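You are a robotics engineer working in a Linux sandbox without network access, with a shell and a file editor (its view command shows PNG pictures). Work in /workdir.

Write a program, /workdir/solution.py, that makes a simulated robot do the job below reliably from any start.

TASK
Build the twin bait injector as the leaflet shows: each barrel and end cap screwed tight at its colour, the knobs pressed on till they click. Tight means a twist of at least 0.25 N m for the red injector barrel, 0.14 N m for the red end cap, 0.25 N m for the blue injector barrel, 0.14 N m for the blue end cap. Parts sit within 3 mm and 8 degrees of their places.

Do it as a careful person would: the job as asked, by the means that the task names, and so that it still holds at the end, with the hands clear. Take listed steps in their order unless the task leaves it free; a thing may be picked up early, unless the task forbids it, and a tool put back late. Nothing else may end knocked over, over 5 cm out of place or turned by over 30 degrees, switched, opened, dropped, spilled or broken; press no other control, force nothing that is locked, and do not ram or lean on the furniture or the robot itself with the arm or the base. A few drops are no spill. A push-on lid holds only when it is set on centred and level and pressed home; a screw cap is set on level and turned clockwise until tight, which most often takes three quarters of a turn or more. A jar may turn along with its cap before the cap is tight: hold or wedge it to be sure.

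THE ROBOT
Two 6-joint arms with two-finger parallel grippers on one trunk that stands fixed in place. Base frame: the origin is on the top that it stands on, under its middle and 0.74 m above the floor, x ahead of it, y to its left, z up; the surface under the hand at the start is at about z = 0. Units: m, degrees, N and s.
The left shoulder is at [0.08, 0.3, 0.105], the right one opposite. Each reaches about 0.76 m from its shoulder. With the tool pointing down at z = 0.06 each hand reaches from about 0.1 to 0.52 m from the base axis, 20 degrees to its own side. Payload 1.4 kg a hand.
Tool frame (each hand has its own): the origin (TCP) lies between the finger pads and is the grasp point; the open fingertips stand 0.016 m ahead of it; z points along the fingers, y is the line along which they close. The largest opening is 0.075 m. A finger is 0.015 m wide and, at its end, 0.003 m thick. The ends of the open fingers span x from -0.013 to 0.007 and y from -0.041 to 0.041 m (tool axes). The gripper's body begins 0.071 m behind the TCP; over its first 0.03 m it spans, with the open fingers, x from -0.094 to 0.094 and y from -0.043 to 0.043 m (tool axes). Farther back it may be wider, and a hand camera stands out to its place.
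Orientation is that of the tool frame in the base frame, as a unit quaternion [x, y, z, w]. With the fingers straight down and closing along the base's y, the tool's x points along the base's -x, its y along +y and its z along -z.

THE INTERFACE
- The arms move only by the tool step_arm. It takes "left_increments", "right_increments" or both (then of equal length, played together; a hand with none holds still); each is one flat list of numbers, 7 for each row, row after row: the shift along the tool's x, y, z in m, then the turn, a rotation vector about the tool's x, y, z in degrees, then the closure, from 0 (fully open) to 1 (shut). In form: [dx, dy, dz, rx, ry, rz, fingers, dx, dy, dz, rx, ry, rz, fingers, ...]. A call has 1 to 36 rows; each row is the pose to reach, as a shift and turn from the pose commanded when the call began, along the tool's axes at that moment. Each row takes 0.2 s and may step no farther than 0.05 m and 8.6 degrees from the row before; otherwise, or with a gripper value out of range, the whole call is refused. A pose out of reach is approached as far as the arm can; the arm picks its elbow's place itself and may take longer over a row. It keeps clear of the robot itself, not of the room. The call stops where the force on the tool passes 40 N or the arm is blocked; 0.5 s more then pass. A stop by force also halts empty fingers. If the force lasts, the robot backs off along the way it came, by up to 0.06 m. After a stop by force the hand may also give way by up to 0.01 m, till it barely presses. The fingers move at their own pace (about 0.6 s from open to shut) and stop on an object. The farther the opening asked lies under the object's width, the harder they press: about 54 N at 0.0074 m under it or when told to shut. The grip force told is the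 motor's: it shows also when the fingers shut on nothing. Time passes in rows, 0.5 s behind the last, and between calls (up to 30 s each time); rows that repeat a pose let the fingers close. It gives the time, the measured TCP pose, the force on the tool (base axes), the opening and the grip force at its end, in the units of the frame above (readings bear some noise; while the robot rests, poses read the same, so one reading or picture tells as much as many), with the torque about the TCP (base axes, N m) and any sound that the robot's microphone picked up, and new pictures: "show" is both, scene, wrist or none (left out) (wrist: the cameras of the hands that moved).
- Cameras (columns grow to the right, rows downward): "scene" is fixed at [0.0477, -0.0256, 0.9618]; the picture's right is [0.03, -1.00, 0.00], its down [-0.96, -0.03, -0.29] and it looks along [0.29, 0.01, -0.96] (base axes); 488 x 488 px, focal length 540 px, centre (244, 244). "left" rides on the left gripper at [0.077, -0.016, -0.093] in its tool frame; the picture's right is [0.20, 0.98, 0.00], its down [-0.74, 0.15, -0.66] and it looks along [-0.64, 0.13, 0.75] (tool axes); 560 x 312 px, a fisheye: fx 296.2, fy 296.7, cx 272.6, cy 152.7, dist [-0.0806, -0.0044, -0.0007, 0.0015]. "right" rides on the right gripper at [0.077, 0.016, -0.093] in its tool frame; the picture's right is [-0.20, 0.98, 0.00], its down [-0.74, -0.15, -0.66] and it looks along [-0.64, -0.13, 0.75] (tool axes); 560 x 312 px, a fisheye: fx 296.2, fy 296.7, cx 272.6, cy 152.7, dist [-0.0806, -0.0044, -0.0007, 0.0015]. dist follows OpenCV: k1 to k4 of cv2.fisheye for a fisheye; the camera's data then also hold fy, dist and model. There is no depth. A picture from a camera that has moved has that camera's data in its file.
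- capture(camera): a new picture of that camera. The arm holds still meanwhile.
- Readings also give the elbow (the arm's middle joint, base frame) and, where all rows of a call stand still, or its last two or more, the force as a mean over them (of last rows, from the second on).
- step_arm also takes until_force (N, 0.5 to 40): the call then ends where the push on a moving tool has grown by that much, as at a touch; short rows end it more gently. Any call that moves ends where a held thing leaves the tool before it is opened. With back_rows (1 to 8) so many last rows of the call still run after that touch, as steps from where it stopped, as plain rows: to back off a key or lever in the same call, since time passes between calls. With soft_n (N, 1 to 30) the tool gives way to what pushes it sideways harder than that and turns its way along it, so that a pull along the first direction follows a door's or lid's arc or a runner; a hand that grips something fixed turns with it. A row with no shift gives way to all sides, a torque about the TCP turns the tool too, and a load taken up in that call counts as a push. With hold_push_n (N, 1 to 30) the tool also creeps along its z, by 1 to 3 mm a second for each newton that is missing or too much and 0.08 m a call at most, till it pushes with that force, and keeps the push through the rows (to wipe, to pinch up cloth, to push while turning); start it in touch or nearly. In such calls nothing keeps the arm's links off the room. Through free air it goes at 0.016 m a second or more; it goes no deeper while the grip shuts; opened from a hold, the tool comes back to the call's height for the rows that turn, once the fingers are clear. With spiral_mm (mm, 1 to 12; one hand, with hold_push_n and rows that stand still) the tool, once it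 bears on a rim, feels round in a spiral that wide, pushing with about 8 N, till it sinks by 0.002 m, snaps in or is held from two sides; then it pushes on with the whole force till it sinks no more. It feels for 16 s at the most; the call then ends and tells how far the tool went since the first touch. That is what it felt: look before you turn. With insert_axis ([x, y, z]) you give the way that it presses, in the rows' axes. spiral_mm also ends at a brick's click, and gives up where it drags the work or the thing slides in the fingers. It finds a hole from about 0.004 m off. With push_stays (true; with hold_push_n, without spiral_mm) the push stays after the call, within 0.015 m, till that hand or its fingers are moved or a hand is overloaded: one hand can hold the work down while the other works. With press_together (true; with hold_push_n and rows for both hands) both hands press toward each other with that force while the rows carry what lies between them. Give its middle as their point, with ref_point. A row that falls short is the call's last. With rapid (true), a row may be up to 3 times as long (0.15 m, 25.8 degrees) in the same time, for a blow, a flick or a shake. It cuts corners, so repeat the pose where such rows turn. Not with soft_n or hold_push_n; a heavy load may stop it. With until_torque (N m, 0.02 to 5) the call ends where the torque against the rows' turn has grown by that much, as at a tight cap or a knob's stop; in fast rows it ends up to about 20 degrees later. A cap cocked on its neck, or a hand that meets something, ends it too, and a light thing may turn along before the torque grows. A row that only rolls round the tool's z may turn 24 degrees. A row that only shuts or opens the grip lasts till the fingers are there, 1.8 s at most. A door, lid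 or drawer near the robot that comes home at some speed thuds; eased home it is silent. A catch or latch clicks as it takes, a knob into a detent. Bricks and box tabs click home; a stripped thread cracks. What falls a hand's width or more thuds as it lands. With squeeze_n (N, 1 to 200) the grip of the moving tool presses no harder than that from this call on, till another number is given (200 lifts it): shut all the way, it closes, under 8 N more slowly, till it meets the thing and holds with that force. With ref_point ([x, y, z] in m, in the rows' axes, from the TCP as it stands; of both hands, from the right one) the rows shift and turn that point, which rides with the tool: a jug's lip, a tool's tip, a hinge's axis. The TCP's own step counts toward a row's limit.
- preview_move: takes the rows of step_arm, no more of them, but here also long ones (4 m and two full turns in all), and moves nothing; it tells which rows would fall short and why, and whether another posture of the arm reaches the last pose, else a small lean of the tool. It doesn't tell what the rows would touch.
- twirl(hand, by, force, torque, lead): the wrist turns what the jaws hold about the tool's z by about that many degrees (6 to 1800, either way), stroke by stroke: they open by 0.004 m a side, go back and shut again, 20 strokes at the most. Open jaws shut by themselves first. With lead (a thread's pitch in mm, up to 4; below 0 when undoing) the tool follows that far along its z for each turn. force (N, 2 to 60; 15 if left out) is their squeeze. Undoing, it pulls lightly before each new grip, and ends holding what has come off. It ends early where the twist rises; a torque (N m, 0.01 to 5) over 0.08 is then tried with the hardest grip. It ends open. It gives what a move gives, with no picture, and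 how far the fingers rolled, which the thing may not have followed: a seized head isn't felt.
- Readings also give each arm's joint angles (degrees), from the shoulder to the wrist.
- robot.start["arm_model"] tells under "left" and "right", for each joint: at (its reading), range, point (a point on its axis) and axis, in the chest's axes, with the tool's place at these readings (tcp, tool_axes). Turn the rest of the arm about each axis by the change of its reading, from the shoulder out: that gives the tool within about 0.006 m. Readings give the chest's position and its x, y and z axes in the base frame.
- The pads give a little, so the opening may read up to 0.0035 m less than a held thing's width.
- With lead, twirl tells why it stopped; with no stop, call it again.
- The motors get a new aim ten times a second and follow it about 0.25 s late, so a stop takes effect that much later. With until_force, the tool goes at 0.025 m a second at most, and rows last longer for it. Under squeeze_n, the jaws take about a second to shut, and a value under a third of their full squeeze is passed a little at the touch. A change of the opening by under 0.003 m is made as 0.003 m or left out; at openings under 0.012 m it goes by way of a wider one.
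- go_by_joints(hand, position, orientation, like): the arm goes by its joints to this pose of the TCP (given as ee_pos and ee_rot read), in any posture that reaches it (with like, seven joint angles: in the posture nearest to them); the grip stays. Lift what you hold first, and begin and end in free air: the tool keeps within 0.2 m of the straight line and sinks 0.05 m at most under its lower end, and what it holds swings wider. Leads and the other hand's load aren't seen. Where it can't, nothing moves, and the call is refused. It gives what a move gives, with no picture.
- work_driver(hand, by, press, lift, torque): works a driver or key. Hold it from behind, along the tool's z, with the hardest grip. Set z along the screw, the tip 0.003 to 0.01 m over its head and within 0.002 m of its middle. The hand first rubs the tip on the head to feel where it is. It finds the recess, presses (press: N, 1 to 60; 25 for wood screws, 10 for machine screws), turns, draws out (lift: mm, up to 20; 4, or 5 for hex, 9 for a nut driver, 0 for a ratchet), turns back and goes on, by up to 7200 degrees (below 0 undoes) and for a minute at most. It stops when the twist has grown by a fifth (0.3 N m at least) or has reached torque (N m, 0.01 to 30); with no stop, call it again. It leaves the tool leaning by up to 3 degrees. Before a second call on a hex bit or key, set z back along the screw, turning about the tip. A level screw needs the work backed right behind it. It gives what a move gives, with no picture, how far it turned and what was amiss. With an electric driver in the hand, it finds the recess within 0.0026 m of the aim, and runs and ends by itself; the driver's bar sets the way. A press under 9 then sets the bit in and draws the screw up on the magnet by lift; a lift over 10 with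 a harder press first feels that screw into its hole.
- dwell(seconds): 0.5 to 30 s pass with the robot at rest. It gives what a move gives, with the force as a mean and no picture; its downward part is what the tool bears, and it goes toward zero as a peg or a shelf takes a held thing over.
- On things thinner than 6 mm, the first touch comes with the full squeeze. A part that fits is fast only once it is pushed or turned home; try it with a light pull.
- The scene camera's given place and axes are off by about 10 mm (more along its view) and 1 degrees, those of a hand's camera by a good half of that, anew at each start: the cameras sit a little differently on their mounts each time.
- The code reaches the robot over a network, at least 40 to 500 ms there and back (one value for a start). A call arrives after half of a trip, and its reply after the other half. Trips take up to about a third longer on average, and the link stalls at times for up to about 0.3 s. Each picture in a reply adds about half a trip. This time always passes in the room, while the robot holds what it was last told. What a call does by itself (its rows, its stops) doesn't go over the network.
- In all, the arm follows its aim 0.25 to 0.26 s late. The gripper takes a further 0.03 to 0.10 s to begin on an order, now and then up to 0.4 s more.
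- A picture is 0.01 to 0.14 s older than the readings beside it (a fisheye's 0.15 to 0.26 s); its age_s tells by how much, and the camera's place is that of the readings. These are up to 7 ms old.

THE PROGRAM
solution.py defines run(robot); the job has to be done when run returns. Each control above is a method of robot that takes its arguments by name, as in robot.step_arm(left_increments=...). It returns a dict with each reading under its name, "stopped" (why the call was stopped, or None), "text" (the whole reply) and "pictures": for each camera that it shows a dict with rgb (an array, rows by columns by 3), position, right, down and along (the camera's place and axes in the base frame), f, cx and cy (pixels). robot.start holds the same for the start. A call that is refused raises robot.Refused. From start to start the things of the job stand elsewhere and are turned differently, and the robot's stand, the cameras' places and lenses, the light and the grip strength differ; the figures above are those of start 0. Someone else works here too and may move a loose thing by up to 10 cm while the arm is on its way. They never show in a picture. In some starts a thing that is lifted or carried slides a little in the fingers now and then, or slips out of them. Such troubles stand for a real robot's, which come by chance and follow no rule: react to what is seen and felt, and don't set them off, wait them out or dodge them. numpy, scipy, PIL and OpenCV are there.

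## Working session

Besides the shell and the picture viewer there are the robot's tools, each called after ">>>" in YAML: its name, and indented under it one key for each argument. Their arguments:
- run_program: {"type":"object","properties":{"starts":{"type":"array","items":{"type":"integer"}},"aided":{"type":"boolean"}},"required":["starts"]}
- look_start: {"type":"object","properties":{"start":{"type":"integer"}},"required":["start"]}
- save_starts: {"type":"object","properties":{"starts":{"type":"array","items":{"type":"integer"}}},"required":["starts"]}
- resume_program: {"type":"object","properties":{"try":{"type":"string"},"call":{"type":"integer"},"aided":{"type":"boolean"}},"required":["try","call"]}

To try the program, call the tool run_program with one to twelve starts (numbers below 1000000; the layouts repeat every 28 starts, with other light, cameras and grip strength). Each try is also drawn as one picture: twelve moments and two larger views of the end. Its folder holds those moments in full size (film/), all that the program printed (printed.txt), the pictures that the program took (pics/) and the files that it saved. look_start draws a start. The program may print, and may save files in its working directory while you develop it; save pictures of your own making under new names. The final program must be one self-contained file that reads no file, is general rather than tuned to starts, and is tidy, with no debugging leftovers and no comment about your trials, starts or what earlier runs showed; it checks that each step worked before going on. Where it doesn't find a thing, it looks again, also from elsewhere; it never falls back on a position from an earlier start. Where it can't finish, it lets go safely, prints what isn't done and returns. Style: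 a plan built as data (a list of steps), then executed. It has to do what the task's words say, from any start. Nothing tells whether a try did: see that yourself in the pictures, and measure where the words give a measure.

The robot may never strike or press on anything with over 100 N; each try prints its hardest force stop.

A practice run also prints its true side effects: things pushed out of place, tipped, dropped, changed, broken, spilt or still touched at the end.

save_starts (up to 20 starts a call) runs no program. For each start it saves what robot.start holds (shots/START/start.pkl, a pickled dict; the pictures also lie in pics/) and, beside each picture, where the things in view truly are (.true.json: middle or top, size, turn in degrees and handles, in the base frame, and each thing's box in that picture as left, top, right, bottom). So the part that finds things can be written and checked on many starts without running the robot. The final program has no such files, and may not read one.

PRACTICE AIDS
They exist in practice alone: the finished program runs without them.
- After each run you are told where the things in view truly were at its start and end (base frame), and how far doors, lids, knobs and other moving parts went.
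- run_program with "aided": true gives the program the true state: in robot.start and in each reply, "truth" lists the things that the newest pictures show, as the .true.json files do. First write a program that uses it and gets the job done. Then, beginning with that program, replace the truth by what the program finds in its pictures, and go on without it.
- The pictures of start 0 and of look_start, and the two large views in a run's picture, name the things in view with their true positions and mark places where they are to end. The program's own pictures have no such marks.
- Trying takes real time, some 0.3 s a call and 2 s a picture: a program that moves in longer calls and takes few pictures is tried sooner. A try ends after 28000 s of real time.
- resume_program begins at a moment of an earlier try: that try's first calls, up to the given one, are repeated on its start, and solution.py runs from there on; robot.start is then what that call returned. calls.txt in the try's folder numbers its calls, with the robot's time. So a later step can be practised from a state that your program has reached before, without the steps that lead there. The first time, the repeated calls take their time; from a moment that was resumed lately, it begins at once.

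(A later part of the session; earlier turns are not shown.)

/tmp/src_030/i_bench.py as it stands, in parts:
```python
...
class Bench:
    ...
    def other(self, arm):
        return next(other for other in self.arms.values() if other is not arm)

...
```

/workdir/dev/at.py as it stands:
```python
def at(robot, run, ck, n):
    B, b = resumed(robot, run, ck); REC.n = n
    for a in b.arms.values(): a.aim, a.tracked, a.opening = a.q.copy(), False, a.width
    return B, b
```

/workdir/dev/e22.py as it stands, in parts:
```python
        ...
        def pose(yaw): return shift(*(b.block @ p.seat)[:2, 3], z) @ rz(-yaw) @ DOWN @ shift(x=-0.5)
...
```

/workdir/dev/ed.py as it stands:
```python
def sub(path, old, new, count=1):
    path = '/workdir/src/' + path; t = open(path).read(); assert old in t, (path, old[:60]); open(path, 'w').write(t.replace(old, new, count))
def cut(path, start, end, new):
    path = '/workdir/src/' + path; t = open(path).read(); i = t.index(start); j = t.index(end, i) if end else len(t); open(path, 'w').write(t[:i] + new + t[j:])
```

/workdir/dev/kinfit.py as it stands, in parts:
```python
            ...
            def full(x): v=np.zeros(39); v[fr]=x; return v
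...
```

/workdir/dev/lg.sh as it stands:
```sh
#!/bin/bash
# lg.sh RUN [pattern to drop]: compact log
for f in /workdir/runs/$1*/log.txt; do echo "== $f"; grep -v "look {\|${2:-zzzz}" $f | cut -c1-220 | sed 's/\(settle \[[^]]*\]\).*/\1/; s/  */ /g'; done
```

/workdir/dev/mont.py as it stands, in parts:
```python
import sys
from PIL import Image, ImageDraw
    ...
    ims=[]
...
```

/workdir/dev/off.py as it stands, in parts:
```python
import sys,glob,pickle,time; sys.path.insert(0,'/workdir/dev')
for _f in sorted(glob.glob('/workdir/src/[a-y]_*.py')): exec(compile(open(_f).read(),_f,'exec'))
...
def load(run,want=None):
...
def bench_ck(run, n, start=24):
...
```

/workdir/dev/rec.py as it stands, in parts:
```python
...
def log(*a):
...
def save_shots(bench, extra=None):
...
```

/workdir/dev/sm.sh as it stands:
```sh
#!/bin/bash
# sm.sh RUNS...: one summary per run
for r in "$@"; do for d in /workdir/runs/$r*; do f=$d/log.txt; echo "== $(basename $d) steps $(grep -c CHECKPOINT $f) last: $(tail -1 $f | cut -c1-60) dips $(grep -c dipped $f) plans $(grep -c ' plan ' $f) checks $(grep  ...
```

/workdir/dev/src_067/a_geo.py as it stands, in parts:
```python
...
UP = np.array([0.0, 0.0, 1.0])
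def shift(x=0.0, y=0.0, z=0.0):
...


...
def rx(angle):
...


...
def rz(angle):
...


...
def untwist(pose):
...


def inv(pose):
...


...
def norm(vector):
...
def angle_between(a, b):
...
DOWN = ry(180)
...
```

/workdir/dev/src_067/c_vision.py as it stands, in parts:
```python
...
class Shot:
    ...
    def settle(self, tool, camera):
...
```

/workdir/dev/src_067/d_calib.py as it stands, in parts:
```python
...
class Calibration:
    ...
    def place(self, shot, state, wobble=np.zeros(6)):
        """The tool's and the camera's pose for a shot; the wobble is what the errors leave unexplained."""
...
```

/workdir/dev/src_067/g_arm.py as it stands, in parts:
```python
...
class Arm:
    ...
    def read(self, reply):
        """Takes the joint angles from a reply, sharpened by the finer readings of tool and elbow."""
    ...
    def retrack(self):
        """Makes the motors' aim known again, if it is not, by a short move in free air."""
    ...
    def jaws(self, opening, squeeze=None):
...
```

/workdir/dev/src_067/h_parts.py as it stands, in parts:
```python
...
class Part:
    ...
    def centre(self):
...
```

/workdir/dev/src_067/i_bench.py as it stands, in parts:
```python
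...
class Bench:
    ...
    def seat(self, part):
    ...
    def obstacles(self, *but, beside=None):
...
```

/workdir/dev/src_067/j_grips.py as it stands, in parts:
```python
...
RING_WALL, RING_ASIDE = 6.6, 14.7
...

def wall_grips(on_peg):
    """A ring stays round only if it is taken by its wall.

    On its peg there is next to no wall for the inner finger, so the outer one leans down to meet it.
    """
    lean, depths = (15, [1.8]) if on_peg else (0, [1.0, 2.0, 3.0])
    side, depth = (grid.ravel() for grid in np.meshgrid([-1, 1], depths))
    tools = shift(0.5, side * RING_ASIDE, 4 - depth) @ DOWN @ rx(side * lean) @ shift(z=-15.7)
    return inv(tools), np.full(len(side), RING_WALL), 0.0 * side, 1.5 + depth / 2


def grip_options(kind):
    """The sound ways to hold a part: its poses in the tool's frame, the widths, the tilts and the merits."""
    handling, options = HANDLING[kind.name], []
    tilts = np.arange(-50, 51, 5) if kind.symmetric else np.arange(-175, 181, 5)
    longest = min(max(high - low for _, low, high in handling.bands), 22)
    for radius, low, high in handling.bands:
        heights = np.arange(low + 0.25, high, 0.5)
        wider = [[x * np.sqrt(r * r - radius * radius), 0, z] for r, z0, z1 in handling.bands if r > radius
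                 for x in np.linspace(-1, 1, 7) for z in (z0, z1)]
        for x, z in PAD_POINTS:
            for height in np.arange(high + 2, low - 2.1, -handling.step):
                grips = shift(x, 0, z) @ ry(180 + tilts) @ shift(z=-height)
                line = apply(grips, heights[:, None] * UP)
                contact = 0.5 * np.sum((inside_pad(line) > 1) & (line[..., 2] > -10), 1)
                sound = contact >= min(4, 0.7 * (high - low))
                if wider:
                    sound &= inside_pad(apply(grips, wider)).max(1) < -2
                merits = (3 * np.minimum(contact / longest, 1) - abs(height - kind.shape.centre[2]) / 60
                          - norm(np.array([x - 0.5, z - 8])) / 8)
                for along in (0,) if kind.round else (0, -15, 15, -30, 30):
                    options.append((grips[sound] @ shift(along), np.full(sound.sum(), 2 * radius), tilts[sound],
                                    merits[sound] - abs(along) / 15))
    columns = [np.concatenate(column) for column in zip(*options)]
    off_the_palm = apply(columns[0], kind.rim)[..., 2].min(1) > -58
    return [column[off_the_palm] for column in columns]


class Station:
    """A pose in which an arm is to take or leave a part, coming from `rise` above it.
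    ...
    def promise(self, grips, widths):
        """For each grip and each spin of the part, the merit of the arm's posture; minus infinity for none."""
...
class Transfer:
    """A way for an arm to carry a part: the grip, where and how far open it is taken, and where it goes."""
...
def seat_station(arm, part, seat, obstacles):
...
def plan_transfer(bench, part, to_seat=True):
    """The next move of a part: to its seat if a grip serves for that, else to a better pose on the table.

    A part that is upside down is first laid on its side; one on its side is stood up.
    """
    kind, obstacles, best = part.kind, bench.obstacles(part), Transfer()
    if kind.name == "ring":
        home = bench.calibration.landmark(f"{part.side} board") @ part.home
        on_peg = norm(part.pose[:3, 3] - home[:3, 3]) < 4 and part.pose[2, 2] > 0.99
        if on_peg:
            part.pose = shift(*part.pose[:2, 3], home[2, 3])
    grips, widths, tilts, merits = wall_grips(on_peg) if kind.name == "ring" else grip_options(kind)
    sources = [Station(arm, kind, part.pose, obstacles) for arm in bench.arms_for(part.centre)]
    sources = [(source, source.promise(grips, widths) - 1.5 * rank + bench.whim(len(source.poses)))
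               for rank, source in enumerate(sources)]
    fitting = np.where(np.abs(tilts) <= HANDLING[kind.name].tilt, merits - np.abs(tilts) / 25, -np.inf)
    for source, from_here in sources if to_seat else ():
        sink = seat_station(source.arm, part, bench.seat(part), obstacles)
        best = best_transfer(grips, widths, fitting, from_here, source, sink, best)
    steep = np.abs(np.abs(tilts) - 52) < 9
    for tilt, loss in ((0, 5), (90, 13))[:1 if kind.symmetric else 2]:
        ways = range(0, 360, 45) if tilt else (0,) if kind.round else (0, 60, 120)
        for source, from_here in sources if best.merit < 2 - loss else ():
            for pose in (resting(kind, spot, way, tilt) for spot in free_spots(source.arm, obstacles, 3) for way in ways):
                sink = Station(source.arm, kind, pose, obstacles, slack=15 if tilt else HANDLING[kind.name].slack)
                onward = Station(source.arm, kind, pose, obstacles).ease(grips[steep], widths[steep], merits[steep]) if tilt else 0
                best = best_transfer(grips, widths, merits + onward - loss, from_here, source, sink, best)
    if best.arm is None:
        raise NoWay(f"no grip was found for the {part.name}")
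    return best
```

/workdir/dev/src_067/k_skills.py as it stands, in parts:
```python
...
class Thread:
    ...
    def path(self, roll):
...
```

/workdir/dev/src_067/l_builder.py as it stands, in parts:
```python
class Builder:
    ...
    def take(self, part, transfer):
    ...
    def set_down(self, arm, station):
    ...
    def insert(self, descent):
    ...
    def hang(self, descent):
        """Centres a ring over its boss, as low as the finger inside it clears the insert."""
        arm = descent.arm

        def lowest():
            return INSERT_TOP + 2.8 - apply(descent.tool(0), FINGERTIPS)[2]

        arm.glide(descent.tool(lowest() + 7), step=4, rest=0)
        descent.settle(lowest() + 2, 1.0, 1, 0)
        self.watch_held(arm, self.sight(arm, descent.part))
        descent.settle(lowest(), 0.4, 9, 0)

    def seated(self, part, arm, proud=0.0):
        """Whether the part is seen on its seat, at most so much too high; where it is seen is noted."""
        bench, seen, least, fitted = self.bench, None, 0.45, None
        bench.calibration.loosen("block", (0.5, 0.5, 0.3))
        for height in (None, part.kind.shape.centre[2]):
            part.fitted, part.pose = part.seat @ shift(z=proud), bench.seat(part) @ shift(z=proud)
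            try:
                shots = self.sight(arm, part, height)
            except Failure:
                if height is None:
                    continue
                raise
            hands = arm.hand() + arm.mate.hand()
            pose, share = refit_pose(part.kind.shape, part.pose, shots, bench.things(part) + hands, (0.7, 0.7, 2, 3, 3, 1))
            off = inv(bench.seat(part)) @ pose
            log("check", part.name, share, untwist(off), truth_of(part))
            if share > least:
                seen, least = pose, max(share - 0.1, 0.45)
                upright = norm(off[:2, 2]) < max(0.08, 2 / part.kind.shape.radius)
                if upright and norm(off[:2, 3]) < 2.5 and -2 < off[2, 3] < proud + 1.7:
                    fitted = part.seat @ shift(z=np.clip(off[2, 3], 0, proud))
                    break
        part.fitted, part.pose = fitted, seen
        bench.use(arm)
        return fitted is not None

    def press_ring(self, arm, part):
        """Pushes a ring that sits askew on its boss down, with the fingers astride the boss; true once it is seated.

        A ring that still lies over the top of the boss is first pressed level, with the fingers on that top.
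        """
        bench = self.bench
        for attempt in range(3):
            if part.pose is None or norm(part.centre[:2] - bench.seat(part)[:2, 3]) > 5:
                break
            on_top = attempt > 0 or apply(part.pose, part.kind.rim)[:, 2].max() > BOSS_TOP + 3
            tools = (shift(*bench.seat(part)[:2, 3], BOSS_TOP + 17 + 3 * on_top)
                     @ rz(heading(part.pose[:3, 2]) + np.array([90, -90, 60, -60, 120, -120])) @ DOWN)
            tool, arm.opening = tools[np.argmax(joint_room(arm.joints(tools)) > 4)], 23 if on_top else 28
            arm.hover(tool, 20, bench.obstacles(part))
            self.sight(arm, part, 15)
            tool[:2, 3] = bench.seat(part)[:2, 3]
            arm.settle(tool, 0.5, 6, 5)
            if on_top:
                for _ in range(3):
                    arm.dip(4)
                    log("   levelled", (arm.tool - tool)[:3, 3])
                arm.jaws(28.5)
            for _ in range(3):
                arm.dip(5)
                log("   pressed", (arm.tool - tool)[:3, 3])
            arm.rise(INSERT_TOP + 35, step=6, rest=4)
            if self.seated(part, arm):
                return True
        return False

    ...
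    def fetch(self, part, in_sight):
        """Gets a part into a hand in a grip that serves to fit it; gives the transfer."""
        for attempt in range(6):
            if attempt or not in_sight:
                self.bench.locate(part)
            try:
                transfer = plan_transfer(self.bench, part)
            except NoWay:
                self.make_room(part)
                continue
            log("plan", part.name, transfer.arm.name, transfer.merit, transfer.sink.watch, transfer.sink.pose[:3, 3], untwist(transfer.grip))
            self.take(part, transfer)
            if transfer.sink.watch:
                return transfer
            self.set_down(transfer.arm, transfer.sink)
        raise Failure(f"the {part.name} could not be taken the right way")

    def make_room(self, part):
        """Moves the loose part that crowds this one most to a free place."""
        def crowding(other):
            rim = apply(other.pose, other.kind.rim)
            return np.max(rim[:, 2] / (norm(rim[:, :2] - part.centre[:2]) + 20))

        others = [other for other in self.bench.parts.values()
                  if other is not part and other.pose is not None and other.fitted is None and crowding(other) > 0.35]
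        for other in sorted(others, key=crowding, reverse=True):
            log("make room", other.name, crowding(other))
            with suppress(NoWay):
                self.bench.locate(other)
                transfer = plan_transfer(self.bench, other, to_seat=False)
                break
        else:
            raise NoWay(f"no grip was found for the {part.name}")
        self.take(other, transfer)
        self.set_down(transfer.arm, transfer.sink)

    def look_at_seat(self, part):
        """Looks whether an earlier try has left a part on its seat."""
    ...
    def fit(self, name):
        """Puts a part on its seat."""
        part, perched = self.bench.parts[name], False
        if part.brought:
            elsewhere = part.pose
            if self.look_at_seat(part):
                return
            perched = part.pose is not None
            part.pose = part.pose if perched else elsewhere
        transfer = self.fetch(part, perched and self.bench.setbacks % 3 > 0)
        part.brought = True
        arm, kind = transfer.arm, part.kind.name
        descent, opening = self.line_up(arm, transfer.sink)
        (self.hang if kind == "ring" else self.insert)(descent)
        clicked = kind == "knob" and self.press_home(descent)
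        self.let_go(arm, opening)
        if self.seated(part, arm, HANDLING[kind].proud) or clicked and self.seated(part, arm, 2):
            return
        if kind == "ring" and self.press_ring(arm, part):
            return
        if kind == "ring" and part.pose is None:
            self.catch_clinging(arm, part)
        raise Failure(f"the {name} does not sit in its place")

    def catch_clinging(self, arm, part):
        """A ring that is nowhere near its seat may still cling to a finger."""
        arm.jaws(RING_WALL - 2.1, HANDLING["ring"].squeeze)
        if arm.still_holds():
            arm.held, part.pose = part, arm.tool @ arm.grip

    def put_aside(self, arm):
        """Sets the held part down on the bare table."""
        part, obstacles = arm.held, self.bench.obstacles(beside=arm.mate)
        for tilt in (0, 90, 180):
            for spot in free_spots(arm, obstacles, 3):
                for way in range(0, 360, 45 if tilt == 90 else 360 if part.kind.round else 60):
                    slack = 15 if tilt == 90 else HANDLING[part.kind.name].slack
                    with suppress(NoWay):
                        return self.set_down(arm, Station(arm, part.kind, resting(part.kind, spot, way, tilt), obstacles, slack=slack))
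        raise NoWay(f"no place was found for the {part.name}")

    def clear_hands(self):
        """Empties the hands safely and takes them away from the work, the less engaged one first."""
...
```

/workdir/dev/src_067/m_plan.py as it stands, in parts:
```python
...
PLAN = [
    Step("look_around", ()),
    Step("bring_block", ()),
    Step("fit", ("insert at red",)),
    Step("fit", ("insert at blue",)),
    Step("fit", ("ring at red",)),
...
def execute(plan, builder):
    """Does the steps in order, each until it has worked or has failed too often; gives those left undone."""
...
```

```bash
cd /workdir; cat > /tmp/e.py <<'EOF'
import sys; sys.path.insert(0,'/workdir/dev')
from ed import *
f='l_builder.py'
sub(f,'''        """Centres a ring over its boss, as low as the finger inside it clears the insert."""
        arm = descent.arm
''','''        """Centres a ring over its boss, as low as the finger inside it clears the insert, and drops it.

        The ring may cling to that finger, so the jaws are worked till they shut on nothing.
        """
        arm = descent.arm
''')
sub(f,'''        descent.settle(lowest(), 0.4, 9, 0)
''','''        descent.settle(lowest(), 0.4, 9, 0)
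        for _ in range(3):
            arm.jaws(RING_WALL + 8.4)
            arm.jaws(RING_WALL - 2.1)
            log("  worked", arm.width, arm.force)
            if arm.force < 3:
                break
''')
sub(f,'''                if upright and norm(off[:2, 3]) < 2.5 and -2 < off[2, 3] < proud + 1.7:''',
'''                clear = share > 0.55 or part.kind.name != "ring"
                if clear and upright and norm(off[:2, 3]) < 2.5 and -2 < off[2, 3] < proud + 1.7:''')
sub(f,'''            if part.pose is None or norm(part.centre[:2] - bench.seat(part)[:2, 3]) > 5:''',
'''            if part.pose is None or norm(part.centre[:2] - bench.seat(part)[:2, 3]) > 5 or abs(part.pose[2, 2]) < 0.74:''')
sub(f,'''        if kind == "ring" and part.pose is None:
            self.catch_clinging(arm, part)
''','')
cut(f,'    def catch_clinging','    def put_aside','')
sub(f,'''        for attempt in range(6):
            if attempt or not in_sight:''','''        left_alone = [part]
        for attempt in range(6):
            if attempt or not in_sight:''')
sub(f,'self.make_room(part)','left_alone.append(self.make_room(part, left_alone))')
sub(f,'''    def make_room(self, part):
        """Moves the loose part that crowds this one most to a free place."""''','''    def make_room(self, part, but):
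        """Moves the loose part that crowds this one most to a free place; gives that part."""''')
sub(f,'''            return np.max(rim[:, 2] / (norm''','''            return np.max((rim[:, 2] - max(part.centre[2] - 25, 0)) / (norm''')
sub(f,'if other is not part and other.pose','if other not in but and other.pose')
sub(f,'''        self.take(other, transfer)
        self.set_down(transfer.arm, transfer.sink)
''','''        self.take(other, transfer)
        self.set_down(transfer.arm, transfer.sink)
        return other
''')
f='j_grips.py'
cut(f,'def wall_grips','def grip_options','''def wall_grips(on_peg, slope):
    """A ring stays round only if it is taken by its wall; one that stands at a slope, by its highest stretch.

    On its peg there is next to no wall for the inner finger, so the outer one leans down to meet it.
    """
    lean, depths = (15, [0]) if on_peg else (slope, [0.5, 1.5, 2.5, 3.5]) if slope else (0, [-0.8, 0.2, 1.2])
    side, depth = (grid.ravel() for grid in np.meshgrid([-1, 1], depths))
    tools = shift(0.5, side * RING_ASIDE, 2.2) @ DOWN @ rx(side * lean) @ shift(z=depth - 15.7)
    return inv(tools), np.full(len(side), RING_WALL), np.full(len(side), slope), 2.4 + depth / 2


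''')
sub(f,'''    kind, obstacles, best = part.kind, bench.obstacles(part), Transfer()
''','''    kind, obstacles, best, slope = part.kind, bench.obstacles(part), Transfer(), 0
''')
sub(f,'''            part.pose = shift(*part.pose[:2, 3], home[2, 3])
''','''            part.pose = shift(*part.pose[:2, 3], home[2, 3])
        elif part.pose[2, 2] < 0.9:
            slope = angle_between(part.pose[:3, 2], UP)
''')
sub(f,'wall_grips(on_peg) if','wall_grips(on_peg, slope) if')
sub(f,'in ((0, 5), (90, 13))[:1','in ((slope, 5), (90, 13))[:1')
sub(f,'''merits[steep]) if tilt else 0''','''merits[steep]) if tilt == 90 else 0''')
EOF
python3 /tmp/e.py; sed -n 195,206p runs/067_start95/calls.txt; cat > dev/x6.py <<'EOF'
def run(robot):
    B, b = at(robot, '067_start95', 120, 204); p = b.parts['ring at red']; p.handled = p.brought = True; p.pose = None
    try:
        for a in b.arms.values(): a.retrack()
        B.clear_hands(); log(execute(PLAN[4:6], B))
    finally: save_shots(b)
EOF
dev/build.sh dev/rec.py dev/at.py dev/x6.py
```

```text
195 465.6 s step_arm
196 465.9 s capture
197 469.8 s step_arm
198 484.7 s step_arm
199 485.0 s capture
200 485.6 s capture
201 486.2 s capture
202 487.6 s capture
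203 492.8 s step_arm
204 493.2 s capture
205 498.3 s step_arm
206 504.0 s step_arm
2738 solution.py
```

>>> resume_program:
  try: "067_start95"
  call: 204
  aided: true

```text
start 95: the program ran to its end; ended at 904 s after 163 calls; force stops 0; side effects: none; picture: runs/070_start95/film.png
truly, at the start (base frame, m): blending block middle [0.294, 0.01, 0.024], turned -134.0 degrees; nozzle insert middle [0.461, 0.17, 0.01], turned 137.0 degrees; seal ring middle [0.326, 0.282, 0.023], turned -83.0 degrees; plunger rod middle [0.457, 0.222, 0.067], turned -83.0 degrees; barrel brace middle [0.274, 0.238, 0.024], turned -83.0 degrees; nozzle insert middle [0.306, -0.382, 0.01], turned 121.0 degrees; seal ring middle [0.347, -0.296, 0.023], turned -96.0 degrees; plunger rod middle [0.477, -0.233, 0.067], turned -96.0 degrees; link bar middle [0.294, -0.253, 0.024], turned -96.0 degrees; red injector barrel middle [0.572, 0.316, 0.019], turned -166.0 degrees; red end cap middle [0.386, 0.29, 0.02], turned -83.0 degrees; push knob middle [0.363, 0.132, 0.011], turned -5.0 degrees; blue injector barrel middle [0.469, -0.308, 0.055], turned -96.0 degrees; blue end cap middle [0.408, -0.302, 0.02], turned -96.0 degrees; push knob middle [0.408, -0.19, 0.023], turned 82.0 degrees; injector parts board middle [0.365, 0.249, 0.012], turned -83.0 degrees
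truly, at the end (base frame, m): blending block middle [0.214, -0.003, 0.024], turned -89.0 degrees; nozzle insert middle [0.213, 0.031, 0.048], turned 156.0 degrees; seal ring middle [0.213, 0.031, 0.036], turned -117.0 degrees; plunger rod middle [0.457, 0.222, 0.067], turned -83.0 degrees; barrel brace middle [0.274, 0.237, 0.024], turned -83.0 degrees; nozzle insert middle [0.214, -0.037, 0.048], turned -165.0 degrees; seal ring middle [0.214, -0.036, 0.036], turned -18.0 degrees; plunger rod middle [0.477, -0.232, 0.067], turned -95.0 degrees; link bar middle [0.294, -0.253, 0.024], turned -96.0 degrees; red injector barrel middle [0.572, 0.316, 0.019], turned -166.0 degrees; red end cap middle [0.386, 0.29, 0.02], turned -83.0 degrees; push knob middle [0.363, 0.132, 0.011], turned -5.0 degrees; blue injector barrel middle [0.469, -0.308, 0.055], turned -96.0 degrees; blue end cap middle [0.408, -0.302, 0.02], turned -96.0 degrees; push knob middle [0.408, -0.19, 0.023], turned 82.0 degrees; blue t-shirt middle [0.354, 0.487, 0.03], its own corners (two of the hem, then the upper outer ends) [[0.388, 0.6, 0.003], [0.296, 0.492, 0.002], [0.311, 0.478, 0.014], [0.429, 0.526, 0.001]], the middle of its top edge [0.325, 0.424, 0.005], 19% lying open
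```

```bash
cd /workdir; dev/lg.sh 070 "guides\|settle" | head -70
```

```text
== /workdir/runs/070_start95/log.txt
 212 516 2 STEP fit ring at red
 216 522 3 check ring at red 0.43 [ 0.24 -0.19 -0.37 -1.16 -3.2 0. ] ('T', [211, 26, 49], 55)
 219 530 4 check ring at red 0.53 [ 1.51 -1.44 13.3 3.88 40.94 -0.04] ('T', [211, 26, 49], 55)
 226 552 5 levelled [ 0.81 0.52 -0.2 ]
 227 554 5 levelled [ 0.34 0.23 -2.47]
 228 557 5 levelled [ 0.32 0.29 -2.49]
 230 560 5 pressed [ 0.37 0.27 -9.2 ]
 231 563 5 pressed [ 0.16 0.07 -9.57]
 232 565 5 pressed [ 0.3 -0.08 -9.78]
 235 568 6 check ring at red 0.58 [ 1.36 0.99 -10.46 -10.4 -14.54 4.29] ('T', [213, 25, 49], 55)
 238 580 11 check ring at red 0.48 [-0.16 3.34 10.06 16.2 27.39 -0. ] ('T', [213, 25, 49], 55)
 245 603 15 levelled [ 0.59 -0.38 2.2 ]
 246 605 15 levelled [ 0.65 -0.14 -2.12]
 247 607 15 levelled [ 1.24 -0.78 -2.54]
 249 611 15 pressed [ 1.19 -0.53 -9.56]
 250 613 15 pressed [ 1.03 -0.55 -9.9 ]
 251 615 15 pressed [ 1.05 -0.51 -9.93]
 254 619 16 check ring at red 0.49 [-1.45 -1.85 10.38 -0.53 34.34 0.06] ('T', [210, 26, 49], 55)
 257 626 19 check ring at red 0.56 [ 1.41 0.15 12.67 28.88 31.77 -0.02] ('T', [210, 26, 49], 55)
 262 642 23 inspect ring at red 2 0.61 0 [207.5 26.39 48.01] 51.95 -124.88
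 262 642 23 plan ring at red left -1.98 False [335.23 47.23 14.44] [ 0.5 -7.33 27.13 -0. -161.81 78.84]
 264 648 24 take ring at red 0.74 [3.28 0.9 3.33] [ 0.58 -1.29 -0.68]
 268 657 24 gripped 5.7 9.8 6.6 [ 0. 0.1 0.07 0. -0. -87.95]
 271 662 24 held 0.6 [ 1.64 1.95 -1.09 -4.21 0.35 -5.1 ]
 274 667 24 held 0.64 [ 2.72 2.98 -2.85 0.99 -0.91 1.13]
 282 685 26 inspect ring at red 2 0.81 -0.19 [336.59 57.52 -0.01] 0.18 172.9
 282 685 26 plan ring at red left 2.48 True [209.34 28.89 58.2 ] [ 0.5 -14.7 17.7 -0. -180. -0. ]
 284 689 26 take ring at red 0.8 [ 0. -0. -0.] [-0.06 0.11 -0.45]
 289 702 26 gripped 6.0 12.2 6.6 [ -0. -0. -0. -0. -0. -149.97]
 292 707 26 held 0.77 [-1.74 0.1 0.46 1.38 -1.63 -0. ]
 297 718 27 held 0.71 [ 1.61 0.24 0.67 -0.11 -0.72 0.02]
 301 723 27 held 0.82 [ 0.07 -0.2 -0.02 0.07 0.11 -0.01]
 308 744 27 worked 3.9 0.1
 312 748 28 check ring at red 0.73 [ 0.37 -0.14 7.84 -17.23 -18.37 0.05] ('T', [214, 32, 43], 23)
 314 748 47 check ring at red 0.78 [ 0.43 -0.24 7.75 -15.82 -17.47 -0.11] ('T', [214, 32, 43], 23)
 323 796 49 levelled [ 0.63 -1.09 0.59]
 324 799 49 levelled [-0.17 -1.97 -2.69]
 325 801 49 levelled [-0.12 -1.85 -2.85]
 327 805 49 pressed [ 0.01 -2.13 -7.59]
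 328 807 49 pressed [ -0.13 -2.11 -12.58]
 329 809 49 pressed [ -0.11 -2.24 -12.97]
 332 812 50 check ring at red 0.72 [ 0.66 -0.8 0.52 0.95 -1.58 0. ] ('T', [213, 31, 36], 0)
 333 818 50 CHECKPOINT 333 fit ring at red 174
 333 818 50 STEP fit ring at blue
 338 832 52 inspect ring at blue 2 0.82 0 [ 339.97 -302.3 21.19] 0.24 115.96
 338 832 52 plan ring at blue right 1.8 True [209.56 -39.65 58.2 ] [ 0.5 13.63 21.63 0. -178.46 -23.49]
 340 838 52 take ring at blue 0.85 [-0. 0. 0.] [ 0.03 0.1 -0.42]
 345 850 52 gripped 6.3 12.3 6.6 [ 0. 0. 0. 0. -0. 30.02]
 348 855 52 held 0.76 [ 0.6 -0.18 -0.75 -0.46 2.27 0.46]
 353 872 56 held 0.72 [ 0.41 -0.09 -0.6 -1.1 0.21 -0.14]
 357 877 56 held 0.73 [-0.36 -0.39 0.98 0.44 -0.38 -0.02]
 362 891 56 worked 4.2 0.1
 366 896 56 check ring at blue 0.71 [-0.22 0.29 0.09 1.01 2.13 0.01] ('T', [214, -36, 36], 0)
 367 904 57 CHECKPOINT 367 fit ring at blue 174
 367 904 57 []
```

```bash
cd /workdir; sed -i 's/abs(part.pose\[2, 2\]) < 0.74/abs(part.pose[2, 2]) < 0.8/' src/l_builder.py; dev/sm.sh 067 | grep -v "ring at red" | cut -c1-170; dev/lg.sh 067_start104 "guides\|settle" | sed -n '/STEP fit link/,/STEP fit knob at red/p' | cut -c1-150 | head -60
```

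```text
== 067_start101 steps 21 last: 1047  2554  183 CHECKPOINT 1047 clear hands 247 dips 14 plans 18 checks 20
== 067_start102 steps 21 last:  957  2322  186 CHECKPOINT 957 clear hands 244 dips 14 plans 16 checks 24
== 067_start104 steps 21 last: 1120  2662  183 CHECKPOINT 1120 clear hands 247 dips 14 plans 22 checks 19
 954  2272  151 TROUBLE fit link Failure('the link could not be taken the right way') 
== 067_start85 steps 21 last: 1057  2557  195 CHECKPOINT 1057 clear hands 245 dips 14 plans 16 checks 18
 974  2368  181 TROUBLE fit knob at blue Failure('the knob at blue was not found') 
== 067_start88 steps 21 last:  980  2076  127 CHECKPOINT 980 clear hands 248 dips 15 plans 15 checks 20
== 067_start90 steps 21 last: 1069  2721  152 CHECKPOINT 1069 clear hands 244 dips 14 plans 20 checks 20
 588  1546  107 TROUBLE fit red cap Slip('stopped in row 5 (left hand): the held thing left the tool; the commanded pose is now the measured one') 
== 067_start91 steps 21 last:  984  2354  152 CHECKPOINT 984 clear hands 242 dips 15 plans 16 checks 20
 227   562   81 TROUBLE fit red barrel Failure('the left arm fell short') 
== 067_start94 steps 21 last: 1144  2569  152 CHECKPOINT 1144 clear hands 242 dips 15 plans 17 checks 22
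 543  1218   92 TROUBLE fit rod at red Slip('stopped in row 5 (left hand): the held thing left the tool; the commanded pose is now the measured one') 
== 067_start96 steps 21 last: 1036  2369  168 CHECKPOINT 1036 clear hands 244 dips 14 plans 18 checks 22
== 067_start98 steps 21 last:  937  2276  123 CHECKPOINT 937 clear hands 244 dips 15 plans 16 checks 22
== 067_start99 steps 21 last: 1166  2740  164 CHECKPOINT 1166 clear hands 214 dips 15 plans 20 checks 24
  69   176   39 TROUBLE fit insert at red Failure('the insert at red is not where it was') 
 125   300   45 TROUBLE fit insert at red Failure('the insert at red was not gripped') 
 846  2006  131 TROUBLE fit blue cap Failure('the blue cap is not where it was') 
 995  2371  141 TROUBLE fit link Slip('stopped in row 21 (right hand): the held thing left the tool; the commanded pose is now the measured one') 
 836 1990 131 STEP fit link
 840 2001 132 inspect link 2 0.49 0.2 [ 172.57 -319.85 20.68] 0.87 -6.78
 842 2008 132 inspect link 3 0.54 0.21 [ 172.63 -319.92 20.55] 0.87 2.36
 842 2008 133 plan link right -7.13 False [ 278. -506. 0.5] [ 10.71 0. 24.59 0. 155. 0. ]
 844 2013 133 take link 0.9 [0. 0. 0.08] [ 0.07 0. -0.22]
 848 2024 133 gripped 19.6 24.0 19.8 [-0.22 0. 0.33 0. 0.11 0. ]
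 850 2027 134 held 0.77 [ 0.3 -1.27 -2.06 -3.35 -2.59 0.63]
 853 2035 134 held 0.87 [ 0.87 0.16 1.4 -0.17 1.34 0.1 ]
 861 2056 135 inspect link 2 0.75 0 [ 276.79 -504.98 0.07] 1.27 141.97
 861 2056 135 plan link right -4.47 False [ 278. -506. 0.5] [ 3. 0. 18. 0. 180. 0.]
 863 2060 136 take link 0.96 [-0. -0. 0.1] [ 0.17 0.04 -0.4 ]
 866 2067 136 gripped 19.2 23.1 19.8 [ -0.35 0. -0.2 0.01 0. 180. ]
 868 2070 136 held 0.72 [-0.2 0.41 0.31 0.02 1.02 -0.18]
 871 2077 136 held 0.67 [-0.71 -0.58 -0.72 2.55 -0.93 -0.05]
 879 2096 137 inspect link 2 0.75 0 [ 275.42 -503.52 -0.1 ] 1.73 84.09
 879 2096 137 plan link right -4.31 False [ 278. -506. 0.5] [ 3. 0. 18. 0. 180. 0.]
 881 2101 138 take link 0.84 [ 0. 0. -0.03] [ 0.63 -0.24 0.03]
 884 2108 138 gripped 19.2 22.8 19.8 [-0.28 0. -0.79 0. 0.05 0. ]
 886 2111 138 held 0.72 [ 0. 0.29 0.24 -0.15 -0.34 0.02]
 889 2115 138 held 0.7 [-0.34 0.41 0.21 -0.23 -0.09 -0.04]
 897 2133 139 inspect link 2 0.72 0 [ 275.47 -503.53 -0.16] 1.58 85.19
 897 2133 140 plan link right -4.31 False [ 278. -506. 0.5] [ 3. 0. 18. 0. 180. 0.]
 899 2138 140 take link 0.88 [-0. 0. 0.02] [ 0.54 -0.52 -0.12]
 902 2146 140 gripped 19.2 23.2 19.8 [-0.02 0. -0.91 0. 0.02 0. ]
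 904 2149 140 held 0.71 [-0.44 0.17 -0.04 -0.2 -0.19 0.04]
 907 2153 140 held 0.72 [-0.51 0.38 0.5 -0.26 -0.21 0.08]
 915 2172 142 inspect link 2 0.71 0 [ 277.39 -504.03 -0.35] 1.68 86.94
 915 2172 148 plan link right -10.92 False [ 278. -506. 0.5] [ 13.84 0. 34.41 0. 140. 0. ]
 917 2185 148 take link 0.98 [-0. 0. 0.06] [ 0.79 -0.16 0.06]
 920 2193 148 (retrack) [ 0.27 0.43 0.76 -2. 0.02 0.15]
 924 2203 148 gripped 19.6 20.0 19.8 [ -1.79 0. -1.37 0.97 0. 180. ]
 926 2206 148 held 0.71 [-0.12 0.74 0.03 0.19 0. -0.42]
 929 2210 148 held 0.73 [ 0.32 0.03 -0.19 0.29 -0.31 -0.17]
 937 2230 150 inspect link 2 0.79 0 [ 277.07 -502.85 -0.08] 1.11 86.16
 937 2230 151 plan link right -4.3 False [ 278. -506. 0.5] [ 3. 0. 18. 0. 180. 0.]
 939 2238 151 take link 0.9 [-0. 0. -0.05] [ 0.21 -0.58 -0.1 ]
 945 2254 151 gripped 19.2 22.8 19.8 [ 0.18 0. 1.42 0. -0.51 0. ]
 947 2257 151 held 0.7 [-0.53 0.33 -0.01 -0.15 -0.62 -0.15]
 950 2261 151 held 0.73 [-0.01 0.46 -0.23 -0.14 0.04 0.09]
 954 2272 151 TROUBLE fit link Failure('the link could not be taken the right way') 
 997 2360 159 seek knob at red 0.46 [ 253.96 -239.46 20.64]
 997 2360 165 seek knob at blue 0.35 [388.59 185.38 21.27]
 997 2360 165 STEP fit link
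1001 2383 167 inspect link 2 0.62 0 [ 278.05 -504.66 0.3 ] 0.5 78.1
1001 2383 167 plan link right 0.52 True [210.57 -2.53 149.2 ] [ 2.57 0. 18.73 -0. -165. -0. ]
1003 2387 167 take link 0.92 [-0. 0. -0.11] [ 0.14 -0.19 -0.29]
1009 2404 167 gripped 19.4 20.9 19.8 [-1.79 0. 1.28 0. 0.45 0. ]
1011 2407 167 held 0.76 [ 0.66 0.28 -1.1 -0.05 -1.39 -0.19]
1016 2419 168 held 0.68 [ 0.91 0.22 -0.17 0.07 0.24 0.14]
1020 2424 168 held 0.76 [-0.62 -0.14 0.48 -0.01 0.22 -0.27]
1028 2450 168 dipped 18 -5.48 [-1.19 -0.37 0.29 -0.37 1.08 -0.4 ]
1029 2452 168 lowered -0.06 [ 0.59 0.45 -0.16 -0.25 0.2 -0.16]
1033 2457 169 check link 0.86 [ 0.33 -0.2 0.45 3.84 0.76 0.24] ('T', [215, -2, 153], 0)
1034 2462 169 CHECKPOINT 1034 fit link 247
1034 2462 169 STEP fit knob at red
```

```bash
cd /workdir; cat dev/off.py | cut -c1-220 | head -40; ls runs/067_start104/*.pkl | tr '\n' ' ' | sed 's#runs/067_start104/##g'
```

```text
import sys,glob,pickle,time; sys.path.insert(0,'/workdir/dev')
for _f in sorted(glob.glob('/workdir/src/[a-y]_*.py')): exec(compile(open(_f).read(),_f,'exec'))
from mont import mont
np.set_printoptions(precision=2,suppress=True,linewidth=200)
def overlay(shot,items,s=2,crop=None,others=[]):
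    im=cv2.resize(np.clip(shot.raw*shot.gains,0,255).astype(np.uint8),None,fx=s,fy=s,interpolation=cv2.INTER_CUBIC); U=[]
    fing=[(a,inv(shot.camera)@b) for a,b in fingers_at(shot.tool,shot.opening)+others]
    for k,(shape,pose) in enumerate(items):
        view=inv(shot.camera)@pose; ch,ol=shot.visible_edges(shape,view,fing); uv=shot.project(apply(view,shape.points[ch])); U.append(uv)
        for (u,v),o in zip(uv,ol): cv2.circle(im,(int(((u+.5)*s-.5)*8),int(((v+.5)*s-.5)*8)),7,(255,0,255) if o else (0,255,255),-1,cv2.LINE_AA,3)
    if crop:
        c=(shot.pixels(apply(items[0][1],items[0][0].centre))*s).astype(int); im=np.pad(im,((crop,crop),(crop,crop),(0,0))); c=np.clip(c,0,[560*s,312*s]).astype(int); im=im[c[1]:c[1]+2*crop,c[0]:c[0]+2*crop]
    return np.ascontiguousarray(im)
def ray(s,u,v):
    p=(np.array([u,v],float)-s.middle)/s.focal; r=norm(p); a=r
    k1,k2,k3,k4=s.distortion
    for i in range(20): q=a*a; a=r/(1+q*(k1+q*(k2+q*(k3+q*k4))))
    return s.camera[:3,:3]@np.r_[np.sin(a)*p/r,np.cos(a)]
def hit(s,u,v,z=0):
    d=ray(s,u,v); o=s.camera[:3,3]; return o+d*(z-o[2])/d[2]
def tri(*obs):
    A=0;b=0
    for s,u,v in obs: d=ray(s,u,v); P=np.eye(3)-np.outer(d,d); A=A+P; b=b+P@s.camera[:3,3]
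    return np.linalg.solve(A,b)
def load(run,want=None):
    D=pickle.load(open(glob.glob('/workdir/runs/%s*'%run)[0]+'/shots.pkl','rb') if not run.startswith('/') else open(run+'/shots.pkl','rb')); S=[]
    P=sorted((f for f in glob.glob(glob.glob('/workdir/runs/%s*'%run)[0]+'/pics/*.png') if 'scene' not in f),key=lambda f:int(f.split('/')[-1].split('_')[0]))[-len(D['shots']):]
    for d,f in zip(D['shots'],P):
        if want is not None and not want(d['n']): continue
        if 'raw' not in d: d['raw']=cv2.imread(f)[...,::-1]; assert d['name'] in f.split('/')[-1]
        s=Shot.__new__(Shot); s.__dict__.update(d); s.mask=None; s.raw=np.ascontiguousarray(s.raw); s.gains=np.ones(3) if s.gains is None else s.gains; s.layers={}; s.shares={}; S.append(s)
    cal=Calibration(); cal.state,cal.covariance,cal.known=D['cal']
    return cal,S,D
def bench_from(run):
    _,S,D=load(run); b=Bench.__new__(Bench); b.calibration=Calibration(); b.parts=parts_list(); b.arms={}; b.fixed=[(MAST,np.eye(4))]; b.clutter=np.zeros(EXTENT,np.float32)
    for s in S:
        if s.tag=='park': b.calibration.fit_fingers(s)
    b.overview=[s for s in S if s.tag=='survey']
    for s in b.overview: s.settle(*b.calibration.place(s,b.calibration.state))
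    b.understand(b.overview); return b,S,D
ck_1034.pkl ck_1074.pkl ck_1117.pkl ck_1120.pkl ck_128.pkl ck_158.pkl ck_190.pkl ck_262.pkl ck_366.pkl ck_400.pkl ck_456.pkl ck_488.pkl ck_50.pkl ck_517.pkl ck_555.pkl ck_600.pkl ck_63.pkl ck_701.pkl ck_741.pkl ck_836.pkl ck_96.pkl shots.pkl 
```

```bash
cd /workdir; sed -n 41,70p dev/off.py | cut -c1-260; cat > /tmp/t.py <<'EOF'
exec(open('/workdir/dev/off.py').read())
def log(*a): pass
for ck in (836,1034):
    b=bench_ck('067_start104',ck); p=b.parts['link']; p.fitted=None; p.pose=shift(276,-504,0)@rz(85)
    for k in ('knob at red','knob at blue'): print(k, b.parts[k].pose[:3,3] if b.parts[k].pose is not None else None)
    ob=b.obstacles(p); arm=b.arms['right']; grips,widths,tilts,merits=grip_options(p.kind); ok=np.abs(tilts)<=30
    src=Station(arm,p.kind,p.pose,ob); sink=seat_station(arm,p,b.seat(p),ob)
    a,c=src.promise(grips[ok],widths[ok]),sink.promise(grips[ok],widths[ok]); print(ck,np.isfinite(a).any(1).sum(),np.isfinite(c).any(1).sum(),(np.isfinite(a).any(1)&np.isfinite(c).any(1)).sum())
    t=plan_transfer(b,p); print(t.merit,t.sink.watch)
    for yaw in (0,30,60,85,120,142):
        p.pose=shift(276,-504,0)@rz(yaw); t=plan_transfer(b,p); print(yaw,round(t.merit,1),t.sink.watch,end='; ')
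EOF
python3 /tmp/t.py
```

```text
def use(n): t=open('/workdir/dev/%s.py'%n).read(); exec(t[:t.rindex('\nif __name')].replace("exec(open('/workdir/dev/off.py').read())",''),globals())
class _R: pass
def bench_ck(run, n, start=24):
    D=pickle.load(open(glob.glob('/workdir/runs/%s*/ck_%d.pkl'%(run,n))[0],'rb')); r=_R(); r.start=pickle.load(open('/workdir/shots/%d/start.pkl'%start,'rb')); B=Builder(r); b=B.bench; c=b.calibration
    c.state,c.covariance,c.known=D['cal']; b.fixed=[(MAST,np.eye(4)),(LEAFLET,D['fixed'])]; b.clutter=D['clutter'].astype(np.float32)
    if b.clutter.shape!=tuple(EXTENT): b.clutter=np.kron(b.clutter,np.ones((CELL,CELL),np.float32))
    for k,d in D['parts'].items(): d.pop('guides',0); b.parts[k].__dict__.update(d)
    for k,d in D['arms'].items(): b.arms[k].__dict__.update(d); b.arms[k].held=b.parts[d['held']] if d['held'] else None
    return B,b
log=printTraceback (most recent call last):
  File "/tmp/t.py", line 4, in <module>
    b=bench_ck('067_start104',ck); p=b.parts['link']; p.fitted=None; p.pose=shift(276,-504,0)@rz(85)
                                     ^^^^^^^
AttributeError: 'tuple' object has no attribute 'parts'
```

```bash
cd /workdir; sed -i "s/b=bench_ck(/B,b=bench_ck(/" /tmp/t.py; python3 /tmp/t.py
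```

```text
knob at red [ 750.86 -345.24   13.61]
knob at blue [ 738.31 -373.85    2.27]
836 110 597 28
-4.351064513612955 False
0 -4.3 False; 30 -4.4 False; 60 -4.5 False; 85 -4.4 False; 120 -4.2 False; 142 -4.1 False; knob at red [ 253.96 -239.46   20.64]
knob at blue [388.59 185.38  21.27]
1034 110 596 28
-4.351046008746808 False
0 -4.3 False; 30 -4.4 False; 60 -4.5 False; 85 -4.4 False; 120 -4.2 False; 142 -4.1 False; 
```

```bash
cd /workdir; cat > /tmp/t.py <<'EOF'
exec(open('/workdir/dev/off.py').read())
def log(*a): pass
B,b=bench_ck('067_start104',836)
for name in ('link',):
  p=b.parts[name]; p.fitted=None
  for spot in ((276,-504),(335,47),(300,-150)):
    for z in (-0.5,0.3):
      print(name,spot,z,end=': ')
      for yaw in (0,60,120):
        p.pose=shift(*spot,z)@rz(yaw)
        try: t=plan_transfer(b,p); print(yaw,round(t.merit,1),t.sink.watch,round(180-abs(untwist(t.grip)[4])),end='; ')
        except NoWay: print('none',end='; ')
      print()
import json
P=[]
for f in glob.glob('/workdir/shots/*/pics/*scene.true.json'):
    for t in json.load(open(f)):
        if any(k in t['name'] for k in ('knob','insert','barrel','cap','board','block')) and 'centre' in t: P.append((round(min(np.hypot(t['centre'][0]-.06,t['centre'][1]-s*.3) for s in(1,-1)),3),t['centre'][:2],t['name']))
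print(len(P),sorted(P)[-6:], max(p[1][0] for p in P), max(abs(p[1][1]) for p in P))
EOF
python3 /tmp/t.py; sed -i 's/contact >= min(4, 0.7 \* (high - low))/contact >= min(4, 0.37 * (high - low))/' src/j_grips.py;  python3 /tmp/t.py | head -6
```

```text
link (276, -504) -0.5: none; none; none; 
link (276, -504) 0.3: 0 -0.7 True 15; 60 -0.8 True 15; 120 -0.5 True 15; 
link (335, 47) -0.5: none; none; none; 
link (335, 47) 0.3: 0 -4.5 False 5; 60 -1.2 True 15; 120 -0.9 True 15; 
link (300, -150) -0.5: none; none; none; 
link (300, -150) 0.3: 0 -0.6 True 15; 60 -0.6 True 15; 120 -0.9 True 15; 
link (276, -504) -0.5: 0 -1.0 True 20; 60 -1.2 True 20; 120 -0.9 True 20; 
link (276, -504) 0.3: 0 -0.7 True 15; 60 -0.8 True 15; 120 -0.5 True 15; 
link (335, 47) -0.5: 0 -4.9 False 10; 60 -1.2 True 20; 120 -0.9 True 20; 
link (335, 47) 0.3: 0 -4.5 False 5; 60 -1.2 True 15; 120 -0.9 True 15; 
link (300, -150) -0.5: 0 -1.0 True 20; 60 -1.0 True 20; 120 -1.3 True 20; 
link (300, -150) 0.3: 0 -0.6 True 15; 60 -0.6 True 15; 120 -0.9 True 15; Traceback (most recent call last):
  File "/tmp/t.py", line 18, in <module>
    if any(k in t['name'] for k in ('knob','insert','barrel','cap','board','block')) and 'centre' in t: P.append((round(min(np.hypot(t['centre'][0]-.06,t['centre'][1]-s*.3) for s in(1,-1)),3),t['centre'][:2],t['name']))
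       ~~~^^^^^^^^^^^^^^^^^^^^^^^^^^^^^^^^^^^^^^^^^^^^^^^^^^^^^^^^^^^^^^^^^^^^^^^^^^
  File "/tmp/t.py", line 18, in <genexpr>
    if any(k in t['name'] for k in ('knob','insert','barrel','cap','board','block')) and 'centre' in t: P.append((round(min(np.hypot(t['centre'][0]-.06,t['centre'][1]-s*.3) for s in(1,-1)),3),t['centre'][:2],t['name']))
                ~^^^^^^^^
TypeError: string indices must be integers, not 'str'
Traceback (most recent call last):
  File "/tmp/t.py", line 18, in <module>
    if any(k in t['name'] for k in ('knob','insert','barrel','cap','board','block')) and 'centre' in t: P.append((round(min(np.hypot(t['centre'][0]-.06,t['centre'][1]-s*.3) for s in(1,-1)),3),t['centre'][:2],t['name']))
       ~~~^^^^^^^^^^^^^^^^^^^^^^^^^^^^^^^^^^^^^^^^^^^^^^^^^^^^^^^^^^^^^^^^^^^^^^^^^^
  File "/tmp/t.py", line 18, in <genexpr>
    if any(k in t['name'] for k in ('knob','insert','barrel','cap','board','block')) and 'centre' in t: P.append((round(min(np.hypot(t['centre'][0]-.06,t['centre'][1]-s*.3) for s in(1,-1)),3),t['centre'][:2],t['name']))
                ~^^^^^^^^
TypeError: string indices must be integers, not 'str'
```

```bash
cd /workdir; python3 - <<'EOF'
import json,glob,numpy as np
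P=[]
for f in glob.glob('/workdir/shots/*/pics/*scene.true.json'):
    J=json.load(open(f)); J=J if isinstance(J,list) else [v for v in J.values() if isinstance(v,list)][0]
    for t in J:
        if any(k in t['name'] for k in ('knob','insert','barrel','cap')) and 'centre' in t: P.append((round(min(np.hypot(t['centre'][0]-.06,t['centre'][1]-s*.3) for s in(1,-1)),3),[round(v,3) for v in t['centre'][:2]],t['name']))
print(len(P),sorted(P)[-8:], max(p[1][0] for p in P), max(abs(p[1][1]) for p in P), min(p[1][0] for p in P))
EOF
grep -h "seek " runs/06[47]*/log.txt | awk '{s=$0; sub(/.*\[ */,"",s); split(s,a," "); if (a[1]>620 || a[2]>620 || a[2]<-620 || a[1]<110) print}' | cut -c1-100 | head -30; dev/lg.sh 067_start85 "guides\|settle" | grep -n "knob at blue" | cut -c1-130
```

```text
242 [(np.float64(0.474), [0.528, 0.374], 'red injector barrel'), (np.float64(0.484), [0.501, 0.499], 'red injector barrel'), (np.float64(0.486), [0.544, 0.253], 'red injector barrel'), (np.float64(0.501), [0.551, -0.398], 'blue injector barrel'), (np.float64(0.512), [0.562, 0.199], 'red injector barrel'), (np.float64(0.512), [0.572, 0.316], 'red injector barrel'), (np.float64(0.537), [0.597, 0.292], 'red injector barrel'), (np.float64(0.56), [0.606, -0.424], 'blue injector barrel')] 0.606 0.523 0.194
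  50    96   40   seek knob at blue 0.5 [ 760.84 -468.08   10.59]
  50    95   31   seek knob at red 0.46 [ 695.18 -277.99   12.15]
 876  2133  171   seek knob at blue 0.02 [ 641.31 -342.11   13.87]
  50    96   31   seek knob at red 0.45 [ 750.86 -345.24   13.61]
  50    96   40   seek knob at blue 0.31 [ 738.31 -373.85    2.27]
  50    96   33   seek knob at blue 0.27 [711.34 -86.19   2.69]
 806  1963  120   seek knob at blue 0.08 [ 689.19 -239.97   20.9 ]
 964  2333  166   seek knob at blue 0.3 [669.87 -86.17   6.23]
 968  2350  176   seek knob at blue 0.3 [669.87 -86.17   6.23]
  50   100   37   seek knob at blue 0.48 [ 739.35 -273.04    9.39]
  50    89   32   seek knob at red 0.5 [ 749.16 -262.09   11.24]
10: 50 96 33 seek knob at blue 0.27 [711.34 -86.19 2.69]
249: 801 1948 117 STEP fit knob at blue
250: 806 1963 118 inspect knob at blue 2 0.11 0.08 [735.07 -88.34 15.92] 98.19 154.99
251: 806 1963 120 seek knob at blue 0.08 [ 689.19 -239.97 20.9 ]
252: 845 2049 126 seek knob at blue 0.2 [324.28 498.36 13.67]
253: 845 2049 131 seek knob at blue 0.2 [324.28 498.36 13.67]
254: 883 2137 137 seek knob at blue 0.2 [318.6 484.42 6.63]
255: 883 2137 143 seek knob at blue 0.2 [318.6 484.42 6.63]
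256: 921 2226 149 seek knob at blue 0.3 [307.57 590.73 13.94]
257: 925 2243 151 inspect knob at blue 2 -0.24 -0.29 [278.04 602.83 12.57] 83.5 -51.1
258: 925 2243 158 seek knob at blue 0.21 [341.34 497.13 15.26]
259: 964 2333 166 seek knob at blue 0.3 [669.87 -86.17 6.23]
260: 968 2350 168 inspect knob at blue 2 0.34 0.16 [671.39 -72.38 26.98] 151.93 -92.34
261: 968 2350 176 seek knob at blue 0.3 [669.87 -86.17 6.23]
262: 972 2365 178 inspect knob at blue 2 0.5 0.39 [671.65 -72.71 26.72] 149.08 -90.71
263: 974 2368 180 inspect knob at blue 3 0.51 0.25 [671.8 -72.06 26.39] 147.4 -92.36
264: 974 2368 181 TROUBLE fit knob at blue Failure('the knob at blue was not found') 
265:1017 2461 189 seek knob at blue 0.36 [ 342.02 -148.04 12.05]
266:1017 2461 189 STEP fit knob at blue
267:1021 2477 191 inspect knob at blue 2 0.84 0.62 [ 341.71 -147.97 12.47] 0.3 -45.49
268:1021 2477 192 plan knob at blue right 2.18 True [212.13 7.17 160.2 ] [ 3.86 0. 18.56 -0. -165. -0. ]
269:1023 2485 193 take knob at blue 0.88 [ 0. 0. -0.] [0.24 0.09 0.08]
281:1053 2544 194 check knob at blue 0.69 [-0.16 -0.05 1.09 0.02 -0.1 0.03] ('T', [222, 7, 168], 0)
282:1054 2550 195 CHECKPOINT 1054 fit knob at blue 245
```

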